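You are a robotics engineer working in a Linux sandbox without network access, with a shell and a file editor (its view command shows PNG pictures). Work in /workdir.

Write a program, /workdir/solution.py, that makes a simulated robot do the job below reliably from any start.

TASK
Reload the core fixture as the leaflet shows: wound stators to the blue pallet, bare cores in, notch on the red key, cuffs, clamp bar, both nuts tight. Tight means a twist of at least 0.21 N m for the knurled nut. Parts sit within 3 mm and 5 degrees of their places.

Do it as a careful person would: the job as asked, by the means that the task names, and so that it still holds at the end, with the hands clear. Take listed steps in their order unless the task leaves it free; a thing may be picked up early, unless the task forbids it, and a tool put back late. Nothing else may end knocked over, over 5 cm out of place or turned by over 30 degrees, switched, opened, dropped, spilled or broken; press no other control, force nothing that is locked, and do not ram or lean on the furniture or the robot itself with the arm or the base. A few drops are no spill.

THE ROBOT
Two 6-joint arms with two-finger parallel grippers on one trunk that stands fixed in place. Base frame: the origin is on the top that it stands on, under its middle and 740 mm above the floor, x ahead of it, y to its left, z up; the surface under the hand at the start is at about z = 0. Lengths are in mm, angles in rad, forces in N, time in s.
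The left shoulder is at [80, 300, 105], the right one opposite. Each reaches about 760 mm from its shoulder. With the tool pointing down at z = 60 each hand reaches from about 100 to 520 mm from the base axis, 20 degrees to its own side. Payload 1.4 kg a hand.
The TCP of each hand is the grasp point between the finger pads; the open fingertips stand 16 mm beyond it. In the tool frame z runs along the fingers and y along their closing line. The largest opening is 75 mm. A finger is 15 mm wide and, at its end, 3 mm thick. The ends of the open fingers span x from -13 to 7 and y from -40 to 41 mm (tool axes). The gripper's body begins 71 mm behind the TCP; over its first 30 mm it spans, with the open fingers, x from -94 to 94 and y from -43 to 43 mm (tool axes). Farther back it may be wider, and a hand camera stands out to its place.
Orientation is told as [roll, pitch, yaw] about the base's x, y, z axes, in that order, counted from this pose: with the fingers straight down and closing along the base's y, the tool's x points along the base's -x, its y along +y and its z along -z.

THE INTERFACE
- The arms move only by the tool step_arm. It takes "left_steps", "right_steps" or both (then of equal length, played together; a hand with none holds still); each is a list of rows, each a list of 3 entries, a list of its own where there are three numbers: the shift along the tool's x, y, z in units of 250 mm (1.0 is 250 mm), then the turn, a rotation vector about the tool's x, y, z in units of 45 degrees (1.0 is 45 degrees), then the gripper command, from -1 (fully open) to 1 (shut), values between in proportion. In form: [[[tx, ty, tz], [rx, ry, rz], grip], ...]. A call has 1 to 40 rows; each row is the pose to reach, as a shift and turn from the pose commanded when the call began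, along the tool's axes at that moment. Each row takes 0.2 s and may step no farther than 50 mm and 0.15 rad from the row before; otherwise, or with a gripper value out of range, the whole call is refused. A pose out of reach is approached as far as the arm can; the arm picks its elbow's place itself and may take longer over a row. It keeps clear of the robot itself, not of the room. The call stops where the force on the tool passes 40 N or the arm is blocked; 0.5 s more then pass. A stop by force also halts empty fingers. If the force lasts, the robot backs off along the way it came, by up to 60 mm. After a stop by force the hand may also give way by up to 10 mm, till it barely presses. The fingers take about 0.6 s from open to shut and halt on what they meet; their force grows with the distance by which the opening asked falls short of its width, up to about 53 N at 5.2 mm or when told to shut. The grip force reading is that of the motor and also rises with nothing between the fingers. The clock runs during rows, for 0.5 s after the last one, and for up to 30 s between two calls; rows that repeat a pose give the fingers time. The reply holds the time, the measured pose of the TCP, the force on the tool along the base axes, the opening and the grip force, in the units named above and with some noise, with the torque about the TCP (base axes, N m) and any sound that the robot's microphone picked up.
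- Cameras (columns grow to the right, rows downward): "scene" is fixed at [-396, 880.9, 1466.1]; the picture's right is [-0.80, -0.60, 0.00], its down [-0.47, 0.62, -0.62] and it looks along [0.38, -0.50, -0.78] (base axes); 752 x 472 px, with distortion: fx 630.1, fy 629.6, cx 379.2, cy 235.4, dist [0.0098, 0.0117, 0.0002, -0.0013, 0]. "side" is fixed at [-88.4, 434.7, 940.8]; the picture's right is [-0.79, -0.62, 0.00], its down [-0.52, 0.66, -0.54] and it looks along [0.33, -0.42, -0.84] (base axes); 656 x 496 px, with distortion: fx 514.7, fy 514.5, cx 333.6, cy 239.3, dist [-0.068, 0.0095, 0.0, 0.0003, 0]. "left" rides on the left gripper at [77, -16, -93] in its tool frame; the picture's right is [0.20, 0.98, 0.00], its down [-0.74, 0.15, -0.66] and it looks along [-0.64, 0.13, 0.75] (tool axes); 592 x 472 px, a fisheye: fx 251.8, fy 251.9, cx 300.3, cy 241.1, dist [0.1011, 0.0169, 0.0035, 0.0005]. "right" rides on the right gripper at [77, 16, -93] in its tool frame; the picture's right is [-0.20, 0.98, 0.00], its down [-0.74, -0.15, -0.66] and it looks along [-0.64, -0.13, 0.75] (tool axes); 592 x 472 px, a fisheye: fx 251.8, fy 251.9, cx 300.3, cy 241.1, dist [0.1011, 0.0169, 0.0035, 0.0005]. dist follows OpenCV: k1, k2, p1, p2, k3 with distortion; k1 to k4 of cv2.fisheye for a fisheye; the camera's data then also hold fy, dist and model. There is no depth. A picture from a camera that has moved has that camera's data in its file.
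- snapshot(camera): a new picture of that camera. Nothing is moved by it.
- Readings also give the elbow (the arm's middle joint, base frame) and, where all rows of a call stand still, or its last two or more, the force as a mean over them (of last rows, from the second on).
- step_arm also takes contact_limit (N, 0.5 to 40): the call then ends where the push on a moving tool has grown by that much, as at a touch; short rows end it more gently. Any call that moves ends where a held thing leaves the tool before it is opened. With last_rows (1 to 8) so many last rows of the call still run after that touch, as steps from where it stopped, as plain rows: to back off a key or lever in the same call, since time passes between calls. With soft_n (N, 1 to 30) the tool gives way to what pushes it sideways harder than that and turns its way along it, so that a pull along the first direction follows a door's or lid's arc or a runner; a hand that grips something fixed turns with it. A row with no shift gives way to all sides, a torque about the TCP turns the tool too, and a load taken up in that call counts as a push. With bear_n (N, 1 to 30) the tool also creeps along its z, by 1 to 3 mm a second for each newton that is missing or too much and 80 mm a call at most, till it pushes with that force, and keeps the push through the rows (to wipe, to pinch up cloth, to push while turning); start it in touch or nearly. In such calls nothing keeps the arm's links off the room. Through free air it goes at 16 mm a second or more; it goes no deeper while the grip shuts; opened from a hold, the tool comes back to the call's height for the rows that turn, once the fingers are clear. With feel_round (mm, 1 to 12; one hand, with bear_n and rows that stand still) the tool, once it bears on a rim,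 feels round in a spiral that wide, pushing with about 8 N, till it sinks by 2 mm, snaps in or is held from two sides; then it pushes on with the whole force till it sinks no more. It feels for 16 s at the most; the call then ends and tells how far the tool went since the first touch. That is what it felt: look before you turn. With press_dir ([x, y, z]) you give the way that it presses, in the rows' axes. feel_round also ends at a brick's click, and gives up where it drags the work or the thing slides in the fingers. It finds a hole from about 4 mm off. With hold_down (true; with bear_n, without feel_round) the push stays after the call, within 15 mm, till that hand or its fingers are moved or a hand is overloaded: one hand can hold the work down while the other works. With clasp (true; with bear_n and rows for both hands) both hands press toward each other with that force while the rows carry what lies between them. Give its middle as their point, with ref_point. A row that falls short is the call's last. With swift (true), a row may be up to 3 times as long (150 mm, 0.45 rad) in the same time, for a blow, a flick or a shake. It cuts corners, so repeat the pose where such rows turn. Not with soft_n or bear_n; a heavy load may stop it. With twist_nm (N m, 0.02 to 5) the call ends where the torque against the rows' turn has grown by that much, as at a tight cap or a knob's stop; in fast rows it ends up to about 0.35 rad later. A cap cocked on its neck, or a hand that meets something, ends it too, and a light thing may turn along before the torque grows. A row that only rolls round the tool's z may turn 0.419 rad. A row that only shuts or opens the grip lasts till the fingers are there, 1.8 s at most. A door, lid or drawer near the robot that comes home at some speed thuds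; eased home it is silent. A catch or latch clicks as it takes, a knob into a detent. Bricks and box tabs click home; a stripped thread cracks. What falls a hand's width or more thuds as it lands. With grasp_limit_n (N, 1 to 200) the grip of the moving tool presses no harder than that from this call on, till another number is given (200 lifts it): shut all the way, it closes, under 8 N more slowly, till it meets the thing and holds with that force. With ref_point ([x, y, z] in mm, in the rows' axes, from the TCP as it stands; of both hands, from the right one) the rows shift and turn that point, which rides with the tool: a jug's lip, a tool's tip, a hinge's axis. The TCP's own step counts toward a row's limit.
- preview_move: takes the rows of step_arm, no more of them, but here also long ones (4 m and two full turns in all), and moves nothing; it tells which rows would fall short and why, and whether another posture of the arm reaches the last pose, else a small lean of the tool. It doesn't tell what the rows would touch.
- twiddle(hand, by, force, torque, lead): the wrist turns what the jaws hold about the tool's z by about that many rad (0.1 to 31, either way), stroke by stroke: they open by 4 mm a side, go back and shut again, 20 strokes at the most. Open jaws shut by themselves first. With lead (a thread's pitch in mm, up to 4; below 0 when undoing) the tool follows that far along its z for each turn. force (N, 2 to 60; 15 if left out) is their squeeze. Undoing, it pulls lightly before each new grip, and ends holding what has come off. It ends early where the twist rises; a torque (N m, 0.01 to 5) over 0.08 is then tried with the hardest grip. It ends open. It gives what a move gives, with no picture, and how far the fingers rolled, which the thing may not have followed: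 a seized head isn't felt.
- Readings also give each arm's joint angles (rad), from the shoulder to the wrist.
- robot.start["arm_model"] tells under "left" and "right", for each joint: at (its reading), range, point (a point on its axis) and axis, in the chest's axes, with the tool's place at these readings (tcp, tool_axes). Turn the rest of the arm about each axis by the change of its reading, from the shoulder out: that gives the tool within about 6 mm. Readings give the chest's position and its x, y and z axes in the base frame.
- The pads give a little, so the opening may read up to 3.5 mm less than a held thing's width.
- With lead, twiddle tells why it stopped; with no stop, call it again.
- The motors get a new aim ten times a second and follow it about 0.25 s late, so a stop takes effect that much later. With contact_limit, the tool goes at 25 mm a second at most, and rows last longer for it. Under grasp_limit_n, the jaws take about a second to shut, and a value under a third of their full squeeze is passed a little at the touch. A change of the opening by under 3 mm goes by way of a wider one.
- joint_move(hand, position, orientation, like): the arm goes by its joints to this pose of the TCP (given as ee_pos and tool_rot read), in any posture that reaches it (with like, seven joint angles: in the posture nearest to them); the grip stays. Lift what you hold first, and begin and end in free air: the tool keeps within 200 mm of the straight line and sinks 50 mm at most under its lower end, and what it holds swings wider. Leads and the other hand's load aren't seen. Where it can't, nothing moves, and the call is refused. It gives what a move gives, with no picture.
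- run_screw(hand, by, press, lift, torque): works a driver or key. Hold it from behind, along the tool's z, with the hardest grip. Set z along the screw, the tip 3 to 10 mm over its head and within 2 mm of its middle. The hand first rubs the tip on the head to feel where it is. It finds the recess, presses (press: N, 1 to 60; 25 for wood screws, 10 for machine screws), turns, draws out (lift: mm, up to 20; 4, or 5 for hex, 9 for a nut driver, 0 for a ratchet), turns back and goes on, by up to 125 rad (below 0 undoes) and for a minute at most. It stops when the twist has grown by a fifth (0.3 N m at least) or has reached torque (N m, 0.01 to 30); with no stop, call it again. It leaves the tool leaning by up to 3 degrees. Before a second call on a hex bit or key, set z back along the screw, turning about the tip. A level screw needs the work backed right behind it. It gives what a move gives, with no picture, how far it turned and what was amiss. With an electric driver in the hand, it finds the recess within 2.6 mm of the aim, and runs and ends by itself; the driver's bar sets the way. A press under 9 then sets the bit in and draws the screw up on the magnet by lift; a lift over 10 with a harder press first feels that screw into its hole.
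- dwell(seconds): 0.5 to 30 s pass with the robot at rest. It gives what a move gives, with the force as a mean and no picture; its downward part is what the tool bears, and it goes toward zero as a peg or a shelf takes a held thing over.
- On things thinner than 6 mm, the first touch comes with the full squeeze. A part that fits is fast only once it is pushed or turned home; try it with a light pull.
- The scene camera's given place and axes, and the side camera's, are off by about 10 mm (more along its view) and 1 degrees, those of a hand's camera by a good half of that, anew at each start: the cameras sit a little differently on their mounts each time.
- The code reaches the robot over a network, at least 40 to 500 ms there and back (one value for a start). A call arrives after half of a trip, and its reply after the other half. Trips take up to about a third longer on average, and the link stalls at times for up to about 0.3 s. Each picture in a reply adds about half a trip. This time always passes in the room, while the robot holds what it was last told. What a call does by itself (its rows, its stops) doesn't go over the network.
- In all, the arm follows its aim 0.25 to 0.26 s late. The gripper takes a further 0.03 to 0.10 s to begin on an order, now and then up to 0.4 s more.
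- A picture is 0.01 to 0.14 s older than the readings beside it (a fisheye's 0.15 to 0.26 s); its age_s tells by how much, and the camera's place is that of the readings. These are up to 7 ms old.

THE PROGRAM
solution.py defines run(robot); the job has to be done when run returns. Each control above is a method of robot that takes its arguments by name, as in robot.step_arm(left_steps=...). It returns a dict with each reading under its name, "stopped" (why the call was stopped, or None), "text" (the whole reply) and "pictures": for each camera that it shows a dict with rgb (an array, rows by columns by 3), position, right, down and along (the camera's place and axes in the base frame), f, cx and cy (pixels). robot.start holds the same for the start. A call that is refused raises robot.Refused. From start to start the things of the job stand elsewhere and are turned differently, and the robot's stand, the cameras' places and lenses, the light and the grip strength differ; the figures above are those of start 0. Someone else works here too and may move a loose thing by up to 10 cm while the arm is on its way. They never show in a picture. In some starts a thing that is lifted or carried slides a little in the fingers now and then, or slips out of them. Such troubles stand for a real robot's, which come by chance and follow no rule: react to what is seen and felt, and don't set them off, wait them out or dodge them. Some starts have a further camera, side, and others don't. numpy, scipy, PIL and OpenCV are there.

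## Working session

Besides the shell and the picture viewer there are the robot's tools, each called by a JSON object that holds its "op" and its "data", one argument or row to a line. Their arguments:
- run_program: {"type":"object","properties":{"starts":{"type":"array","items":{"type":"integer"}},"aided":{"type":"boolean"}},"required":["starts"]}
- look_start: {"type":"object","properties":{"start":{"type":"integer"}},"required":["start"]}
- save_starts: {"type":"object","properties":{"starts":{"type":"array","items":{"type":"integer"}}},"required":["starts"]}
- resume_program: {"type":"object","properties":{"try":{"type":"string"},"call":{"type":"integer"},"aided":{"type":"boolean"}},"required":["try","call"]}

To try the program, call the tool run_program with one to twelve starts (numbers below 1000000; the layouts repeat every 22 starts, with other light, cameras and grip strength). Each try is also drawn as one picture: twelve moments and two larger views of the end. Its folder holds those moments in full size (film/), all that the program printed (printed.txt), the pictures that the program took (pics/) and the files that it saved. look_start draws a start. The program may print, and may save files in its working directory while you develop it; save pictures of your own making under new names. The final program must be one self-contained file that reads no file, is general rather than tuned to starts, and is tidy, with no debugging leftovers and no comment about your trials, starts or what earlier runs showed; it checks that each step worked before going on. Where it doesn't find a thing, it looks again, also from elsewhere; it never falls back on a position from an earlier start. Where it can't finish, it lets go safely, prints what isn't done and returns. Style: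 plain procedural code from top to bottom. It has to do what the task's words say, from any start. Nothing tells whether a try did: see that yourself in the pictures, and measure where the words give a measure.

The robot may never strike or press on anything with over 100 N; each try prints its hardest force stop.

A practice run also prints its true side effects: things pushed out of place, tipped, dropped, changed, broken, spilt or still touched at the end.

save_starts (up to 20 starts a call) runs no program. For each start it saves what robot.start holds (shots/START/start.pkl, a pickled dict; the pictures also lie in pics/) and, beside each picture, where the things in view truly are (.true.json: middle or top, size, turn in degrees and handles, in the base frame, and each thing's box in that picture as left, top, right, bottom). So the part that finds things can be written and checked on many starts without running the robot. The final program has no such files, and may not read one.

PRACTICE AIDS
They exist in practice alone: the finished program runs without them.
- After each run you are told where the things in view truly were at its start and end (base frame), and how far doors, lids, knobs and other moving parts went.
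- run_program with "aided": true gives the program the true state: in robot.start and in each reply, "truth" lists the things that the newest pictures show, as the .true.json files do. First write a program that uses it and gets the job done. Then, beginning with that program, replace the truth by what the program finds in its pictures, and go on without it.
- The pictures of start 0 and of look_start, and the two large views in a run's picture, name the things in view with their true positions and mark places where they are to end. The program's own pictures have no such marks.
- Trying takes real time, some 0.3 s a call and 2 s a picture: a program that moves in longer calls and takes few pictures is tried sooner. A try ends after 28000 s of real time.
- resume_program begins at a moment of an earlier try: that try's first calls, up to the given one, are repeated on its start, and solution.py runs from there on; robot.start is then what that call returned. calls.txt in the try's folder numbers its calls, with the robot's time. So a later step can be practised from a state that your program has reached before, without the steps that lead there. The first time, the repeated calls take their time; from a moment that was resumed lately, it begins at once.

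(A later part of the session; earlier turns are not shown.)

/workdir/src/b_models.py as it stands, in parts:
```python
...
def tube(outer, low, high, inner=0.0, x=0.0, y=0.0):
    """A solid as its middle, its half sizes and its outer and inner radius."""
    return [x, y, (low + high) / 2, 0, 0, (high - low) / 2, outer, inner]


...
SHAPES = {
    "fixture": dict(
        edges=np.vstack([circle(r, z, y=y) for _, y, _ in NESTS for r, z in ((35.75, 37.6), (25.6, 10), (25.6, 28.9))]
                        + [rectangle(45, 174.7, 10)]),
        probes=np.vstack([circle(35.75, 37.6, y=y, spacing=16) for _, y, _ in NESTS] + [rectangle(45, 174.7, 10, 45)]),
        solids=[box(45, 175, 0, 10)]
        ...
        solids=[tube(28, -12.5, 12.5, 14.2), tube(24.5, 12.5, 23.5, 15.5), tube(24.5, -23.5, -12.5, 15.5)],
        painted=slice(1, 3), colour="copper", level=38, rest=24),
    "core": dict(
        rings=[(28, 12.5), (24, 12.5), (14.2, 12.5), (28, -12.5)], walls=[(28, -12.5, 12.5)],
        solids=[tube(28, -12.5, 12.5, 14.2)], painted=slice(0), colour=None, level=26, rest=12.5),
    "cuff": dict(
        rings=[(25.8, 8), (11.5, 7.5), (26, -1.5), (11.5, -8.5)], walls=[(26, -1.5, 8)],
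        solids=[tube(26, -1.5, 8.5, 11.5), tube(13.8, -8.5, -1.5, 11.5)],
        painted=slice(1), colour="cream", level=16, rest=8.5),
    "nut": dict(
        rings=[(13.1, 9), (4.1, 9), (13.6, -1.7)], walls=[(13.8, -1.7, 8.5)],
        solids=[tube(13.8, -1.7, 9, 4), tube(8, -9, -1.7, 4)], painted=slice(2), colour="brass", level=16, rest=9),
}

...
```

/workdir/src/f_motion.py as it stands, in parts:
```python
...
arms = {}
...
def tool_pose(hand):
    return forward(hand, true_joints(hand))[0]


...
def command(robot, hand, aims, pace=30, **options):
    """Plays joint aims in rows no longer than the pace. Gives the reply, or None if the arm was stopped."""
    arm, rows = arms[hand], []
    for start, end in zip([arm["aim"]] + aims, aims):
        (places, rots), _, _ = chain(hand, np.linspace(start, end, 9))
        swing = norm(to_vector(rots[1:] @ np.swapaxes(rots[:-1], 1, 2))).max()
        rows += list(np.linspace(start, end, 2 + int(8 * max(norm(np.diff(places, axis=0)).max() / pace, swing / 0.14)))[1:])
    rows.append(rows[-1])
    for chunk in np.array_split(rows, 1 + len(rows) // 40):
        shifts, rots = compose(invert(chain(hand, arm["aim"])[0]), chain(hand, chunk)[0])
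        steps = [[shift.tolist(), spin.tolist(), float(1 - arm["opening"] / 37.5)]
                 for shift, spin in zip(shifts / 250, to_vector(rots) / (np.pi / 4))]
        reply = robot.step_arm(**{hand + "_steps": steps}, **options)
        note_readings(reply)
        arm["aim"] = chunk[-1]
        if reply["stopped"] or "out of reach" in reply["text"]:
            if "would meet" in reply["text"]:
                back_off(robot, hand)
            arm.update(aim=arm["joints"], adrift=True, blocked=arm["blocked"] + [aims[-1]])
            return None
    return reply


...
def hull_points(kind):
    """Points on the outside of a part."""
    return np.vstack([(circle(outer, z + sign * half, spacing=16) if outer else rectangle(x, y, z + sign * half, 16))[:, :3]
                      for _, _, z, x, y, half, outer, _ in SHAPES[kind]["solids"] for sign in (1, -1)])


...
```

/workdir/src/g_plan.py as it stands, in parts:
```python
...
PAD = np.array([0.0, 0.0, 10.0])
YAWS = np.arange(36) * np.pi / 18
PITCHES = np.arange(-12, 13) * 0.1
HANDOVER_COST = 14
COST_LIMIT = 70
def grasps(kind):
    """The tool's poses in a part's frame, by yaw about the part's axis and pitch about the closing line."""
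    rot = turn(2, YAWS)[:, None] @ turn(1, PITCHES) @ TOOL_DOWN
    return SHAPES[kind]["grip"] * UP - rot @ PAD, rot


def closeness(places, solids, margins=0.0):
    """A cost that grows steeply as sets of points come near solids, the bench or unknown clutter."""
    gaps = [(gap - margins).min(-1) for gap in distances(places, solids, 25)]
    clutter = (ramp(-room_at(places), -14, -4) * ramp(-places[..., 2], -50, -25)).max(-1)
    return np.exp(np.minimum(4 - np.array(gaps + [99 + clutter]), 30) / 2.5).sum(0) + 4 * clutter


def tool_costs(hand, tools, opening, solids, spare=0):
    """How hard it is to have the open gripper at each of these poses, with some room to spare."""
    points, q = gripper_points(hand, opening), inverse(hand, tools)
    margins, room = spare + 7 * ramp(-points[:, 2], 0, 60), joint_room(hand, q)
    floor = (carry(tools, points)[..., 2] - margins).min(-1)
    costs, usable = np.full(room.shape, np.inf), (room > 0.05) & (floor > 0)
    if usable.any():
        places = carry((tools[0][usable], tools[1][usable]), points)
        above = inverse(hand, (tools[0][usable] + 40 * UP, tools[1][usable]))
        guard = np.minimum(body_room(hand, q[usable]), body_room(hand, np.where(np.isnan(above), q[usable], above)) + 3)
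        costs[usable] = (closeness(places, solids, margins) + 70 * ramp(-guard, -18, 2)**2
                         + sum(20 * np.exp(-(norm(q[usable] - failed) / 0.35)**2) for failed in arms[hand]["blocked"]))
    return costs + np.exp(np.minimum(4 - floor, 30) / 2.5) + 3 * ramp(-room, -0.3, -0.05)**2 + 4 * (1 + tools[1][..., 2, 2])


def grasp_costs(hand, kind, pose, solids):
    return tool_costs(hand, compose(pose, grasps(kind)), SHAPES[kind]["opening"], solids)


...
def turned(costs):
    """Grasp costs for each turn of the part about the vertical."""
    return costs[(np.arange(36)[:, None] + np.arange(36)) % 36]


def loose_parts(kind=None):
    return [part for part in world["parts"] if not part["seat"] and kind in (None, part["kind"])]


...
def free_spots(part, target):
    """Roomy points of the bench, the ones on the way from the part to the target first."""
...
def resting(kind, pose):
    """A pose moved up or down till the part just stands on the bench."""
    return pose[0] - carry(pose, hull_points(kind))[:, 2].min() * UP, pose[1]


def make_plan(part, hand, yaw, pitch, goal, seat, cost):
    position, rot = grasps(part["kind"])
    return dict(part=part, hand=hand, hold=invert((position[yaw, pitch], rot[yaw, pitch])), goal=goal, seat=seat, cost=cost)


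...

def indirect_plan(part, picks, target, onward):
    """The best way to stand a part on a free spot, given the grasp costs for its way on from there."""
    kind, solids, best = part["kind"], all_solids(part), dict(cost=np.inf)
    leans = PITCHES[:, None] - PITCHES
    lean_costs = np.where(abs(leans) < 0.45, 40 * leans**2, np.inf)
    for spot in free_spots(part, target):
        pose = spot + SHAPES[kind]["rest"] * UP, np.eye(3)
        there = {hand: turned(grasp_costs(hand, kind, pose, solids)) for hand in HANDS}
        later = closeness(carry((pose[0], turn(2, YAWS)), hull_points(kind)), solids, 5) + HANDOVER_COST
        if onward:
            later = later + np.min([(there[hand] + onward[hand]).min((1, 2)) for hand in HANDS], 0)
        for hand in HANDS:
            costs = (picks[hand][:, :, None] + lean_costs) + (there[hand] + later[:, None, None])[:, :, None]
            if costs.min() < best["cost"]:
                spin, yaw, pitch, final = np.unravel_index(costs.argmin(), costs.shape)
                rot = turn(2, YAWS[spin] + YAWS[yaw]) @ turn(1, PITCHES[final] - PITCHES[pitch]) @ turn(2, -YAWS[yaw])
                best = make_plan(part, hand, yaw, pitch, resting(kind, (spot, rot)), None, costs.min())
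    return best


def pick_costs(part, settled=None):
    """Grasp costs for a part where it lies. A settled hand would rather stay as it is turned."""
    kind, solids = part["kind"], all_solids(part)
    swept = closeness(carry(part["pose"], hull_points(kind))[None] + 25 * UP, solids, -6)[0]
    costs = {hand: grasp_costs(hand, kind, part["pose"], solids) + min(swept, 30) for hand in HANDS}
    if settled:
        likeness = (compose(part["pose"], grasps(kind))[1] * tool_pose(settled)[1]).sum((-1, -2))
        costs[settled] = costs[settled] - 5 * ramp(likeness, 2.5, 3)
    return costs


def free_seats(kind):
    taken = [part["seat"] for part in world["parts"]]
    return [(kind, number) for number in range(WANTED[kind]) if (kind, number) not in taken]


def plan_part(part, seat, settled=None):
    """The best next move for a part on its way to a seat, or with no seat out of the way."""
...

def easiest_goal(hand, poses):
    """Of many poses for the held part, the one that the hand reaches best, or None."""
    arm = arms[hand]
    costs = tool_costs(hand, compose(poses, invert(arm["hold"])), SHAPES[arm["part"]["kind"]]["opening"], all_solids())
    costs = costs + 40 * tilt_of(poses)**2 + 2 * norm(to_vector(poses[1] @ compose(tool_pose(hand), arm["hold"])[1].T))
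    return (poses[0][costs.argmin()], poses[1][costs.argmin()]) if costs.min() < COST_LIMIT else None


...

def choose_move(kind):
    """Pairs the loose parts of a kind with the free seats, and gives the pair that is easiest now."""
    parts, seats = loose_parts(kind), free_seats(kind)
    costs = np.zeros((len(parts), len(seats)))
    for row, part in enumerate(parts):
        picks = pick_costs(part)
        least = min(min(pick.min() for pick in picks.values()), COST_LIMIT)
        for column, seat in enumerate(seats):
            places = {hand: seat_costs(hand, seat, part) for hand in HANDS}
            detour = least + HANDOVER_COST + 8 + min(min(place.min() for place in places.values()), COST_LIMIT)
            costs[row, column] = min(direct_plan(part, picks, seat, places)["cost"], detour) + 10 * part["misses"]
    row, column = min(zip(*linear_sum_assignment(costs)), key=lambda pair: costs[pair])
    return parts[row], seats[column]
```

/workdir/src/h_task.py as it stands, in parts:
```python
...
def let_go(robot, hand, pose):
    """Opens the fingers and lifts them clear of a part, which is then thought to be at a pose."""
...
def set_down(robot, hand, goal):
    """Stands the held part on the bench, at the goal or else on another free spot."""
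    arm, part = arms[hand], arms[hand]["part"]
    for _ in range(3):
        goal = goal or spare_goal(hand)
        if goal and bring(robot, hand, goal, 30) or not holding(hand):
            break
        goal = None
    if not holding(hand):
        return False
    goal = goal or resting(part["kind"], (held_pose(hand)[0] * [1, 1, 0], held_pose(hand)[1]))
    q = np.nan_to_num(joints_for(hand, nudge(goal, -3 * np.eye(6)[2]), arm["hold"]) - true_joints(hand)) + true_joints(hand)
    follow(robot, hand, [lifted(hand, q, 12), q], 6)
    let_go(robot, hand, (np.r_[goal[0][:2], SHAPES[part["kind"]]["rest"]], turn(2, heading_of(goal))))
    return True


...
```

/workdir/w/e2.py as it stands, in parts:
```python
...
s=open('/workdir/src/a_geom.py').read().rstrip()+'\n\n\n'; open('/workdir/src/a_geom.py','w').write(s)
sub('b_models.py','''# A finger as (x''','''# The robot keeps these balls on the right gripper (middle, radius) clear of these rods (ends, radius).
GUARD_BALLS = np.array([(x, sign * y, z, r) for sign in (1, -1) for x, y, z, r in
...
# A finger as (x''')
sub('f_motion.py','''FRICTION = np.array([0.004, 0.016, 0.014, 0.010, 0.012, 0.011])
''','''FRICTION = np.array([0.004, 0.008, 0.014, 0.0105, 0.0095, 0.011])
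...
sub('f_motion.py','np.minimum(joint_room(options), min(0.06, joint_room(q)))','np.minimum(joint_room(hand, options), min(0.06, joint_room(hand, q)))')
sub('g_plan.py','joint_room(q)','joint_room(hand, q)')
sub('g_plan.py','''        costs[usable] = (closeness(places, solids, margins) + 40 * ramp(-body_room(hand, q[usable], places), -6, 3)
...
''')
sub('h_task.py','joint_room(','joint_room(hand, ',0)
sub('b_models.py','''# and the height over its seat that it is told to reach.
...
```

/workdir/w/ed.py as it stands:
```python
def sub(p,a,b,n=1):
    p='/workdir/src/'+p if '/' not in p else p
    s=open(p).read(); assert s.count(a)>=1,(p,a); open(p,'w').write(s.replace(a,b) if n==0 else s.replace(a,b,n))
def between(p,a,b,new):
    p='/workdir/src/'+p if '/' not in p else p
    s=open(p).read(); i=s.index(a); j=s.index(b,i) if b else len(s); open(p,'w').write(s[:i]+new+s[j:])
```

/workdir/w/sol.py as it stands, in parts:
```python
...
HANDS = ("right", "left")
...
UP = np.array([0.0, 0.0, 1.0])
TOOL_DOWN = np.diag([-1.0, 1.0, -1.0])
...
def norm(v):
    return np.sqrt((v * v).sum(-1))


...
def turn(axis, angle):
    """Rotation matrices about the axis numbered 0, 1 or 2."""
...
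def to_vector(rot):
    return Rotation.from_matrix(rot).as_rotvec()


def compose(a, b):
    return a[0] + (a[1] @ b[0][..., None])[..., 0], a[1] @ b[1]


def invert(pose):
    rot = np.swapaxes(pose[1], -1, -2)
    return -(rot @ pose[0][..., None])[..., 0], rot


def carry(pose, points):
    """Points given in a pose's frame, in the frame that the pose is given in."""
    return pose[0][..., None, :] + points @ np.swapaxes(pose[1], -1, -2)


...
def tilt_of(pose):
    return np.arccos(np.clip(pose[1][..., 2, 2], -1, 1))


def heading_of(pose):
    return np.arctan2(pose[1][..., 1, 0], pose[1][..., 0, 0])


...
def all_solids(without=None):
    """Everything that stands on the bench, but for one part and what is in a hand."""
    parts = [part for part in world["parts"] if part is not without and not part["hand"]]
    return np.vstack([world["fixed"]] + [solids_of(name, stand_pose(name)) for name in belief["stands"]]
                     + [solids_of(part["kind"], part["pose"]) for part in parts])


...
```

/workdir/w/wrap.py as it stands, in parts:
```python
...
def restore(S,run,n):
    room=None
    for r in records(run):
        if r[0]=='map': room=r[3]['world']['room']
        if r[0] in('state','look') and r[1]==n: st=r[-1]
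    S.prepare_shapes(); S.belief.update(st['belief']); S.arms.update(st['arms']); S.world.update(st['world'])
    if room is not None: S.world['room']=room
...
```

```bash
cd /workdir/w; cp -r ../src src_020; python - <<'EOF'
from ed import *
# ---- shapes
sub('b_models.py','painted=slice(1, 3), colour="copper", level=38, rest=24),','painted=slice(1, 3), colour="copper", level=38, rest=24, tilts=(0, np.pi / 2)),')
sub('b_models.py','''solids=[tube(28, -12.5, 12.5, 14.2)], painted=slice(0), colour=None, level=26, rest=12.5),''','''solids=[tube(28, -12.5, 12.5, 14.2)],
        painted=slice(0), colour=None, level=26, rest=12.5, tilts=(0, np.pi / 2)),''')
sub('b_models.py','''rings=[(25.8, 8), (11.5, 7.5), (26, -1.5), (11.5, -8.5)], walls=[(26, -1.5, 8)],''','''rings=[(25.8, 8), (11.5, 7.5), (26, -1.5), (11.5, -8.5)], walls=[(26, -1.5, 8)],''')
sub('b_models.py','painted=slice(1), colour="cream", level=16, rest=8.5),','painted=slice(1), colour="cream", level=16, rest=8.5, tilts=(0, np.pi / 2, np.pi)),')
sub('b_models.py','''rings=[(13.1, 9), (4.1, 9), (13.6, -1.7)], walls=[(13.8, -1.7, 8.5)],
        solids=[tube(13.8, -1.7, 9, 4), tube(8, -9, -1.7, 4)], painted=slice(2), colour="brass", level=16, rest=9),''','''rings=[(13.1, 9), (4.1, 9), (13.6, -1.7)], walls=[(13.8, -1.7, 8.5)],
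        solids=[tube(13.8, -1.7, 9, 4), tube(8, -9, -1.7, 4)],
        painted=slice(2), colour="brass", level=16, rest=9, tilts=(0, 0.86, np.pi / 2, np.pi)),''')
# ---- motion
sub('f_motion.py','''            arm.update(aim=arm["joints"], adrift=True, blocked=arm["blocked"] + [aims[-1]])
''','''            arm["blocked"].append(aims[-1])
            for halted in arms.values() if reply["stopped"] else [arm]:
                halted.update(aim=halted["joints"], adrift=True)
''')
# ---- planning
sub('g_plan.py','PITCHES = np.arange(-12, 13) * 0.1','PITCHES = np.arange(-31, 32) * 0.1')
sub('g_plan.py','''    rot = turn(2, YAWS)[:, None] @ turn(1, PITCHES) @ TOOL_DOWN
    return SHAPES[kind]["grip"] * UP - rot @ PAD, rot
''','''    grip, middle = SHAPES[kind]["grip"], SHAPES[kind]["solids"][0][2]
    rot = turn(2, YAWS)[:, None] @ turn(1, PITCHES) @ TOOL_DOWN
    return np.interp(abs(PITCHES), (1.1, 2.1), (grip, 2 * middle - grip))[:, None] * UP - rot @ PAD, rot
''')
sub('g_plan.py','costs, usable = np.full(room.shape, np.inf), (room > 0.05) & (floor > 0)','costs, usable = np.full(room.shape, np.inf), (room > 0.05) & (floor > 0) & (tools[1][..., 2, 2] < -0.3)')
between('g_plan.py','def indirect_plan','def pick_costs','''def release_cost(tilt):
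    """The cost of letting a part go at a tilt, from which it should come to stand or to lie on its side."""
    return np.interp(abs(tilt), (0, 0.2, 0.41, 0.5, 1.3, 1.39, 1.6, 1.71, 1.8), (0, 1.6, 6.6, 99, 99, 12, 10, 18, 99))


def spot_costs(kind, spot, side, solids, onward):
    """For a part standing on a spot, or lying on one or the other side: the costs of grasps there and of going on."""
    shape = SHAPES[kind]
    pose = spot + (shape["width"] / 2 - shape["grip"] if side else shape["rest"]) * UP, np.eye(3)
    there = {hand: turned(grasp_costs(hand, kind, pose, solids)) for hand in HANDS}
    if side:
        either = np.min([(costs, np.roll(costs[..., ::-1], 18, 0)) for costs in there.values()], (0, 1))
        pitches = abs(PITCHES - side * np.pi / 2)
        return there, (either + np.where(pitches < 1.2, 4 * pitches**2, np.inf)).min(-1)
    later = closeness(carry((pose[0], turn(2, YAWS)), hull_points(kind)), solids, 5)
    if onward:
        later = later + np.min([(there[hand] + onward[hand]).min((1, 2)) for hand in HANDS], 0)
    return there, later[:, None]


def indirect_plan(part, picks, target, onward):
    """The best way to put a part on a free spot, given the grasp costs for its way on from there.

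    A part that lies on its side or upside down may be laid on its side, to be stood up with the next grasp.
    """
    kind, solids, best = part["kind"], all_solids(part), dict(cost=np.inf)
    tilts = PITCHES - PITCHES[:, None]
    for side in (0, 1, -1) if tilt_of(part["pose"]) > 1 else (0,):
        releases = np.where(np.rint(tilts / (np.pi / 2)) == side, release_cost(tilts), np.inf)
        for spot in free_spots(part, target):
            there, later = spot_costs(kind, spot, side, solids, onward)
            for hand in HANDS:
                holds = picks[hand][:, :, None] + releases
                costs = holds.min(1) + there[hand] + later[..., None] + HANDOVER_COST
                if costs.min() < best["cost"]:
                    spin, yaw, final = np.unravel_index(costs.argmin(), costs.shape)
                    pitch = holds[yaw, :, final].argmin()
                    rot = turn(2, YAWS[spin] + YAWS[yaw]) @ turn(1, tilts[pitch, final]) @ turn(2, -YAWS[yaw])
                    best = make_plan(part, hand, yaw, pitch, resting(kind, (spot, rot)), None, costs.min())
    return best


''')
between('g_plan.py','def easiest_goal','def choose_move','''def easiest_goal(hand, poses, extra=0):
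    """Of many poses for the held part, the one that the hand reaches best, or None."""
    arm = arms[hand]
    costs = tool_costs(hand, compose(poses, invert(arm["hold"])), SHAPES[arm["part"]["kind"]]["opening"], all_solids())
    costs = costs + extra + 2 * norm(to_vector(poses[1] @ compose(tool_pose(hand), arm["hold"])[1].T))
    return (poses[0][costs.argmin()], poses[1][costs.argmin()]) if costs.min() < COST_LIMIT else None


def spare_goal(hand):
    """A pose in which the hand can set down the part that it holds, on a free spot or where it was; or None."""
    part, pose = arms[hand]["part"], compose(tool_pose(hand), arms[hand]["hold"])
    closing = arms[hand]["hold"][1][1]
    squared = turn(2, np.arctan2(closing[0], closing[1]))
    rots = [turn(2, yaw) @ turn(1, tilt) @ squared for yaw in YAWS[::2] for tilt in (0, -0.2, 0.2, -0.4, 0.4, -1.5, 1.5)]
    options = [resting(part["kind"], (spot, rot)) for spot in free_spots(dict(part, pose=pose), pose[0]) for rot in rots]
    poses = [np.array(column) for column in zip(part["pose"], *options)]
    crowded = closeness(carry(poses, hull_points(part["kind"])), all_solids(), 3)
    return easiest_goal(hand, poses, np.r_[10, (crowded + release_cost(tilt_of(poses)))[1:]])


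''')
sub('h_task.py','''    let_go(robot, hand, (np.r_[goal[0][:2], SHAPES[part["kind"]]["rest"]], turn(2, heading_of(goal))))
''','''    upright = np.r_[goal[0][:2], SHAPES[part["kind"]]["rest"]], turn(2, heading_of(goal))
    let_go(robot, hand, upright if tilt_of(goal) < 0.5 else goal)
''')
EOF
cat fake.py | head -60; cat > t58.py <<'EOF'
from dev import *
import wrap
run=sys.argv[1]; n=int(sys.argv[2]); wrap.restore(sol,run,n)
for a in arms.values(): a['part']=None
for p in loose_parts('stator')+[loose_parts(k)[0] for k in ('core','cuff','nut')]:
    k=p['kind']; old=p['pose']
    for name,pose in (('asis',old),('flip',resting(k,(old[0]*[1,1,0],turn(0,np.pi)))),('side',resting(k,(old[0]*[1,1,0],turn(1,np.pi/2))))):
        p['pose']=pose; o=[]; t0=time.time()
        for step in range(4):
            r=plan_part(p,free_seats(k)[0])
            if r['cost']>COST_LIMIT: o.append('FAIL %.0f'%r['cost']); break
            o.append('%s c%.0f th%.1f->%s'%(r['hand'][0],r['cost'],np.arccos(-r['hold'][1][2,2]),'seat' if r['seat'] else '%s t%.0f'%(r['goal'][0].round()[:2],np.degrees(tilt_of(r['goal'])))))
            if r['seat']: break
            g=r['goal']; p['pose']=resting(k,(g[0]*[1,1,0],turn(2,heading_of(g)))) if tilt_of(g)<.5 else g
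        print(k,old[0].round(),name,' | '.join(o),'%.1fs'%(time.time()-t0))
    p['pose']=old
EOF
python t58.py 020_start235 92
```

```text
from dev import *
import wrap, os
class Fake:
    class Refused(Exception): pass
    def __init__(s):
        s.p={h:(np.array([398.,295*SIDE[h],118]),TOOL_DOWN.copy()) for h in HANDS}; s.w={h:75. for h in HANDS}; s.start=s.r(); s.rows=0
    def r(s):
        d=dict(stopped=None,text='',pictures={},clock=0)
        for h in HANDS:
            q=chain_angles(h,s.p[h])-(friction(h,chain_angles(h,s.p[h]))*arms[h]['way']+sag(h,chain_angles(h,s.p[h])) if arms and belief else 0); p=chain(h,q)[0]
            d.update({h+'_ee_pos':p[0].tolist(),h+'_tool_rot':Rotation.from_matrix(p[1]@TOOL_DOWN).as_euler('xyz').tolist(),h+'_gripper_width':s.w[h],h+'_contact_force':[0,0,0],h+'_wrist_torque':[0,0,.6 if getattr(s,'shuts',0)>8 else .07],h+'_grasp_force':0})
        return d
    def step_arm(s,**k):
        for h in HANDS:
            R=k.get(h+'_steps')
            if not R: continue
            assert len(R)<=40; last=(np.zeros(3),np.eye(3)); s.rows+=len(R)
            for t,r,g in R:
                n=(np.array(t)*250,from_vector(np.array(r)*np.pi/4)); assert norm(n[0]-last[0])<50 and norm(to_vector(n[1]@last[1].T))<.15 and abs(g)<=1; last=n
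            s.shuts=getattr(s,'shuts',0)+(g==1 and s.w[h]>40) if 'plan' in s.L.__dict__ and s.L.plan['part']['kind']=='nut' and s.w[h]<50 else 0
            s.p[h]=compose(s.p[h],last); s.w[h]=max((1-g)*37.5,SHAPES[s.L.plan['part']['kind']]['width']-1.5 if 'plan' in s.L.__dict__ and g==1 else 0)
        return s.r()
    def joint_move(s,hand,position,orientation): s.p[hand]=(np.array(position),Rotation.from_euler('xyz',orientation).as_matrix()@TOOL_DOWN); return s.r()
    def twiddle(s,**k): return dict(s.r(),text='twist rose',stopped='twist')
    def snapshot(s,camera): return dict(stopped=None,text='',pictures={camera:PIC})
PIC=[d for d in pickle.load(open('/workdir/runs/007_start112/log.pkl','rb')) if d['kind']=='snap' and d['h']=='right'][2]['pictures']['right']
def fmap(views):
    b,w=pickle.load(open(f'/workdir/w/map{sys.argv[1]}.pkl','rb')); belief.update(b); world.update(w); [p.update(faulty=False) for p in world['parts']]; return True
def floc(view,*a,**k): aim_view(view); view['fit']=(0,0,0); return 0
sol.fit_part=lambda kind,pose,*a,**k:(pose,.9); sol.headed=lambda k,p,*a:p; sol.levelled=lambda k,p,s,*a:(p,s); sol.quality=lambda *a:.9; sol.map_bench=fmap; sol.localise=floc; sol.track_part=lambda kind,pose,*a,**k:(pose,.9)
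_sn=sol.start_nut; sol.start_nut=lambda *a:_sn(*a) or True
os.makedirs('/tmp/fk',exist_ok=True); os.chdir('/tmp/fk')
if __name__=='__main__':
    F=Fake()
    def work(L): F.L=L; sol.run(L)
    wrap.guarded(F,sol,work); print(F.rows,'rows')
stator [125. 160.  28.] asis r c33 th1.8->[ 450. -420.] t92 | r c7 th0.7->seat 7.6s
stator [125. 160.  28.] flip r c36 th2.3->[ 200. -370.] t92 | r c9 th0.8->seat 5.4s
stator [125. 160.  28.] side l c30 th1.3->[ 140. -170.] t23 | r c0 th0.0->seat 5.4s
core [336. 515.  11.] asis l c6 th0.0->seat 0.3s
core [336. 515.  11.] flip l c37 th2.3->[190. 490.] t92 | l c18 th0.8->seat 5.4s
core [336. 515.  11.] side l c30 th1.2->[ 140. -170.] t23 | r c1 th0.0->seat 5.4s
cuff [356. 140.   8.] asis l c5 th0.1->seat 0.4s
cuff [356. 140.   8.] flip l c52 th2.6->[ 140. -170.] t97 | r c19 th1.0->seat 6.3s
cuff [356. 140.   8.] side l c32 th1.6->[120. -40.] t92 | r c12 th0.7->seat 5.1s
nut [482. 137.  10.] asis l c5 th0.0->seat 0.4s
nut [482. 137.  10.] flip FAIL 128 4.8s
nut [482. 137.  10.] side l c35 th1.9->[120. -40.] t92 | r c20 th0.8->[ 210. -450.] t11 | r c1 th0.0->seat 9.9s
```

```bash
cd /workdir; ls; wc -l src/*
```

```text
pics
runs
shots
solution.py
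src
start0
w
  131 src/a_geom.py
  113 src/b_models.py
  176 src/c_vision.py
  200 src/d_calib.py
  405 src/e_parts.py
  274 src/f_motion.py
  230 src/g_plan.py
  376 src/h_task.py
 1905 total
```

```bash
cd /workdir; cat src/a_geom.py src/b_models.py
```

```text
"""Reloads the core fixture: stators to the pallet, then cores, cuffs, clamp bar and nuts.

The hand cameras first calibrate the arms against the fixture and find the parts. Each part is
then looked at again, gripped, measured in the hand, steered over its place and checked there.
Lengths are in mm and angles in rad. A pose is a pair (position, rotation matrix).
"""
import cv2
import numpy as np
from scipy.ndimage import median_filter
from scipy.optimize import linear_sum_assignment
from scipy.spatial.transform import Rotation

# ---------------------------------------------------------------- geometry and kinematics

HANDS = ("right", "left")
SIDE = {"right": -1.0, "left": 1.0}
UP = np.array([0.0, 0.0, 1.0])
TOOL_DOWN = np.diag([-1.0, 1.0, -1.0])
WRIST = np.array([-44.0, 0.0, -166.3])
JOINT_LOW = np.array([-2.58, -1.535, 0.035, -1.535, 0.035, -2.059])
JOINT_HIGH = np.array([3.019, 2.059, 3.054, 1.535, 3.106, 2.059])


def norm(v):
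    return np.sqrt((v * v).sum(-1))


def unit(v):
    return v / (norm(v)[..., None] + 1e-9)


def cross(a, b):
    return a[..., [1, 2, 0]] * b[..., [2, 0, 1]] - a[..., [2, 0, 1]] * b[..., [1, 2, 0]]


def turn(axis, angle):
    """Rotation matrices about the axis numbered 0, 1 or 2."""
    i, j = (axis + 1) % 3, (axis + 2) % 3
    rot = np.zeros(np.shape(angle) + (3, 3))
    rot[..., axis, axis] = 1
    rot[..., i, i] = rot[..., j, j] = np.cos(angle)
    rot[..., j, i] = np.sin(angle)
    rot[..., i, j] = -np.sin(angle)
    return rot


def from_vector(vector):
    return Rotation.from_rotvec(vector).as_matrix()


def to_vector(rot):
    return Rotation.from_matrix(rot).as_rotvec()


def compose(a, b):
    return a[0] + (a[1] @ b[0][..., None])[..., 0], a[1] @ b[1]


def invert(pose):
    rot = np.swapaxes(pose[1], -1, -2)
    return -(rot @ pose[0][..., None])[..., 0], rot


def carry(pose, points):
    """Points given in a pose's frame, in the frame that the pose is given in."""
    return pose[0][..., None, :] + points @ np.swapaxes(pose[1], -1, -2)


def nudge(pose, step):
    """A pose shifted by step[:3] and turned about its own origin by step[3:]."""
    return pose[0] + step[..., :3], from_vector(step[..., 3:]) @ pose[1]


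def difference(pose, base):
    """The step that nudges the base to the pose."""
    return np.concatenate([pose[0] - base[0], to_vector(pose[1] @ base[1].T)], -1)


def lever(arm):
    """Maps a small shift and turn of a body to that of its point at the end of the arm."""
    matrix = np.eye(6)
    matrix[:3, 3:] = cross(np.eye(3), arm).T
    return matrix


def tilt_of(pose):
    return np.arccos(np.clip(pose[1][..., 2, 2], -1, 1))


def heading_of(pose):
    return np.arctan2(pose[1][..., 1, 0], pose[1][..., 0, 0])


def chain(hand, q):
    """The tool's pose as it is read at one or many sets of joint angles, and a point and the axis of each joint."""
    side = SIDE[hand]
    swing = turn(2, -side * q[..., 0])
    upper = swing @ turn(1, q[..., 1])
    fore = upper @ turn(1, q[..., 2] - np.pi / 2)
    bend = fore @ turn(1, q[..., 3] - np.pi / 2)
    lean = bend @ turn(0, side * (q[..., 4] - np.pi / 2))
    rot = lean @ turn(2, side * q[..., 5]) @ TOOL_DOWN
    base = [60.0, 300 * side, 0] + 105 * swing[..., 2]
    shoulder = base + 20 * swing[..., 0]
    elbow = shoulder + 264 * upper[..., 2]
    knuckle = elbow + 245 * fore[..., 0] + 60 * fore[..., 2]
    wrist = knuckle - 74 * bend[..., 2]
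    points = np.stack([base, shoulder, elbow, knuckle, wrist, wrist], -2)
    axes = np.stack([-side * swing[..., 2], *[swing[..., 1]] * 3, side * bend[..., 0], side * lean[..., 2]], -2)
    return (wrist - rot @ WRIST, rot), points, axes


def chain_angles(hand, pose):
    """Joint angles for one or many tool poses as they are read; NaN where the arm is too short."""
    side = SIDE[hand]
    wrist = pose[0] + pose[1] @ WRIST - [60, 300 * side, 105]
    swing = np.arctan2(wrist[..., 1], wrist[..., 0])
    rot = turn(2, -swing) @ pose[1] @ TOOL_DOWN
    bend = np.arctan2(rot[..., 0, 2], rot[..., 2, 2])
    lean = -np.arcsin(np.clip(rot[..., 1, 2], -1, 1))
    roll = np.arctan2(rot[..., 1, 0], rot[..., 1, 1])
    out = norm(wrist[..., :2]) - 20 + 74 * np.sin(bend)
    up = wrist[..., 2] + 74 * np.cos(bend)
    upper, fore, span = 264.0, np.hypot(245, 60), np.hypot(out, up)
    with np.errstate(invalid="ignore"):
        shoulder = np.arctan2(out, up) - np.arccos((upper**2 + span**2 - fore**2) / (2 * upper * span))
        elbow = np.arccos((span**2 - upper**2 - fore**2) / (2 * upper * fore)) + np.arctan2(60, 245)
    return np.stack([-side * swing, shoulder, elbow, bend + np.pi - shoulder - elbow,
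                     np.pi / 2 + side * lean, side * roll], -1)


# ---------------------------------------------------------------- shapes

def circle(radius, z, x=0.0, y=0.0, spacing=3.5):
    """Points on a level circle, each with its tangent."""
    angle = np.linspace(0, 2 * np.pi, max(12, 2 * int(np.pi * radius / spacing)), endpoint=False)
    cos, sin, zero = np.cos(angle), np.sin(angle), 0 * angle
    return np.stack([x + radius * cos, y + radius * sin, z + zero, -sin, cos, zero], 1)


def path(corners, spacing=6.0):
    """Points along a chain of straight lines, each with its tangent."""
    rows = []
    for a, b in zip(np.array(corners[:-1], float), np.array(corners[1:], float)):
        count = max(2, int(norm(b - a) / spacing))
        rows += [[*(a + (b - a) * (k + 0.5) / count), *unit(b - a)] for k in range(count)]
    return np.array(rows)


def rectangle(half_x, half_y, z, spacing=6.0):
    return path([(half_x * i, half_y * j, z) for i, j in ((1, 1), (-1, 1), (-1, -1), (1, -1), (1, 1))], spacing)


def tube(outer, low, high, inner=0.0, x=0.0, y=0.0):
    """A solid as its middle, its half sizes and its outer and inner radius."""
    return [x, y, (low + high) / 2, 0, 0, (high - low) / 2, outer, inner]


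def box(half_x, half_y, low, high, x=0.0, y=0.0):
    return [x, y, (low + high) / 2, half_x, half_y, (high - low) / 2, 0, 0]


NESTS = np.array([[0.0, y, 0.0] for y in (-126, -42, 42, 126)])
STUDS = np.array([[0.0, y, 0.0] for y in (-84, 84)])
POCKETS = np.array([[x, y, 0.0] for x in (39, -39) for y in (-39, 39)])

SHAPES = {
    "fixture": dict(
        edges=np.vstack([circle(r, z, y=y) for _, y, _ in NESTS for r, z in ((35.75, 37.6), (25.6, 10), (25.6, 28.9))]
                        + [rectangle(45, 174.7, 10)]),
        probes=np.vstack([circle(35.75, 37.6, y=y, spacing=16) for _, y, _ in NESTS] + [rectangle(45, 174.7, 10, 45)]),
        solids=[box(45, 175, 0, 10)]
        + [tube(*size, y=y) for _, y, _ in NESTS for size in ((32, 10, 30, 25.6), (35.75, 30, 38, 28.5))]
        + [tube(*size, y=y) for _, y, _ in STUDS for size in ((6, 10, 60), (4, 60, 82))]),
    "pallet": dict(
        edges=np.vstack([circle(r, z, x, y, 5) for x, y, _ in POCKETS for r, z in ((31.85, 27.4), (26.3, 19.6), (25.8, 7.7))]
                        + [rectangle(80.1, 80.1, 5.8)]),
        probes=np.vstack([circle(31.85, 27.4, x, y, 16) for x, y, _ in POCKETS] + [rectangle(80.1, 80.1, 5.8, 16)]),
        solids=[box(80, 80, 0, 8)]
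        + [tube(*size, x, y) for x, y, _ in POCKETS for size in ((32, 8, 20, 26), (32, 20, 28, 29))]),
    "leaflet": dict(
        probes=path([(0, 210, 200), (0, 210, 0), (0, -210, 0), (0, -210, 200)], 14),
        solids=[box(65, 212, 0, 300, x=63)]),
    "bar": dict(
        edges=np.vstack([circle(11.5, 8, y=y) for _, y, _ in NESTS] + [circle(4.5, 8, y=y) for _, y, _ in STUDS]
                        + [rectangle(22, 160, 8, 4), circle(9.5, 32)]),
        probes=np.vstack([circle(11.5, 8, y=y, spacing=9) for _, y, _ in NESTS] + [rectangle(22, 160, 8, 20)]),
        solids=[box(22, 160, 0, 8), tube(9.5, 8, 32)], colour="brass", level=8, rest=0),
    "stator": dict(
        rings=[(28, 12.5), (28, -12.5), (14.2, -12.5)], walls=[(28, -12.5, 12.5)],
        solids=[tube(28, -12.5, 12.5, 14.2), tube(24.5, 12.5, 23.5, 15.5), tube(24.5, -23.5, -12.5, 15.5)],
        painted=slice(1, 3), colour="copper", level=38, rest=24, tilts=(0, np.pi / 2)),
    "core": dict(
        rings=[(28, 12.5), (24, 12.5), (14.2, 12.5), (28, -12.5)], walls=[(28, -12.5, 12.5)],
        solids=[tube(28, -12.5, 12.5, 14.2)],
        painted=slice(0), colour=None, level=26, rest=12.5, tilts=(0, np.pi / 2)),
    "cuff": dict(
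        rings=[(25.8, 8), (11.5, 7.5), (26, -1.5), (11.5, -8.5)], walls=[(26, -1.5, 8)],
        solids=[tube(26, -1.5, 8.5, 11.5), tube(13.8, -8.5, -1.5, 11.5)],
        painted=slice(1), colour="cream", level=16, rest=8.5, tilts=(0, np.pi / 2, np.pi)),
    "nut": dict(
        rings=[(13.1, 9), (4.1, 9), (13.6, -1.7)], walls=[(13.8, -1.7, 8.5)],
        solids=[tube(13.8, -1.7, 9, 4), tube(8, -9, -1.7, 4)],
        painted=slice(2), colour="brass", level=16, rest=9, tilts=(0, 0.86, np.pi / 2, np.pi)),
}

# For each kind of part: the height of the grip on it, its width there, the fingers' opening for it,
# its weight, in how many of 36 turns it looks alike, how deep it enters its seat, and its seats.
for name, row in {"stator": (5, 56, 70, 2.5, 36, 9, "pallet", POCKETS + 34.2 * UP),
                  "core": (5, 56, 70, 2.5, 1, 7, "fixture", NESTS + 42.3 * UP),
                  "cuff": (6.5, 52, 66, 0.2, 36, 6, "fixture", NESTS + 56.8 * UP),
                  "bar": (20, 22, 42, 2.0, 2, 16, "fixture", np.array([66 * UP])),
                  "nut": (6, 28, 44, 0.4, 36, 8, "fixture", STUDS + 83 * UP)}.items():
    SHAPES[name].update(zip(("grip", "width", "opening", "weight", "alike", "entry", "stand", "seats"), row))

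# How each kind is worked into its seat: the radius of the circles, the lean, the swing about the vertical,
# the height over its seat that it is told to reach, and the height under which it counts as in.
for name, row in {"stator": (7, 0.08, 0, -3, 4), "core": (7, 0.08, 0.06, -3, 3), "cuff": (7, 0.1, 0, -3, 4.3),
                  "bar": (6, 0, 0.025, -3, 5), "nut": (4, 0, 0, 3, 12)}.items():
    SHAPES[name].update(zip(("circle", "lean", "swing", "depth", "home"), row))

# The camera pole between the arms, and each arm's foot with its plate.
ROBOT_SOLIDS = [tube(58, 0, 75), tube(36, 75, 130), tube(22, 130, 900)] + [
    solid for y in (-300, 300) for solid in (tube(42, 0, 150, x=60, y=y), box(37, 101, 0, 6, 60, y))]

# The robot keeps these balls on the right gripper (middle, radius) clear of these rods (ends, radius).
GUARD_BALLS = np.array([(x, sign * y, z, r) for sign in (1, -1) for x, y, z, r in
                        ((-1, 38, 3, 14), (-33, 41, -30, 17), (-6, 46, -57, 24), (-75, 46, -64, 23))]
                       + [(85, 19, -112, 18), (-50, 0, -135, 50), (-60, 0, -225, 45)], float)
GUARD_RODS = np.array([(0, 0, 0, -40, 0, 600, 18), (5, 0, 30, -8, 0, 65, 45)]
                      + [rod for y in (-300, 300) for rod in ((55, y, 36, 60, y, 90, 58), (60, y - 72, 36, 60, y + 72, 36, 41))],
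                      float)

# A finger as (x, distance out from its pad, z) in the tool frame: its tip part, then its root part.
FINGER_PARTS = (np.array([(9.6, 0, 14.5), (9.6, 2, 14.5), (-1.4, 0, 14.5), (-1.4, 2, 14.5), (9.6, 0, -14.5), (9.6, 7, -14.5),
                          (-29.4, 0, -14.5), (-29.4, 4, -14.5)]),
                np.array([(9.6, 0, -14.5), (9.6, 7, -14.5), (-29.4, 0, -14.5), (-29.4, 4, -14.5), (9.6, 0, -63.5),
                          (9.6, 24, -53.5), (9.6, 24, -63.5), (-68.4, 0, -53.5), (-68.4, 20, -57.5)]))
# The edges by which the camera's place on the gripper is found, for the finger on its side and the other.
BOTH_EDGES = [[(8.6, 0.3, 14.2), (8.6, 2, 14.2)], [(-16.4, 0, -0.6), (-35.3, 1.3, -21.6), (-54.3, 2.8, -41.3)]]
FINGER_EDGES = (BOTH_EDGES + [[(9.2, 2.1, 13.4), (9.5, 6.9, -14.7), (9.6, 22.9, -53.9)]],
                BOTH_EDGES + [[(9.9, 1, 13.2), (10, 5.8, -14.5), (10, 19.4, -47.6)], [(9, 21.8, -49.6), (8.5, 22.5, -63.6)]])
```

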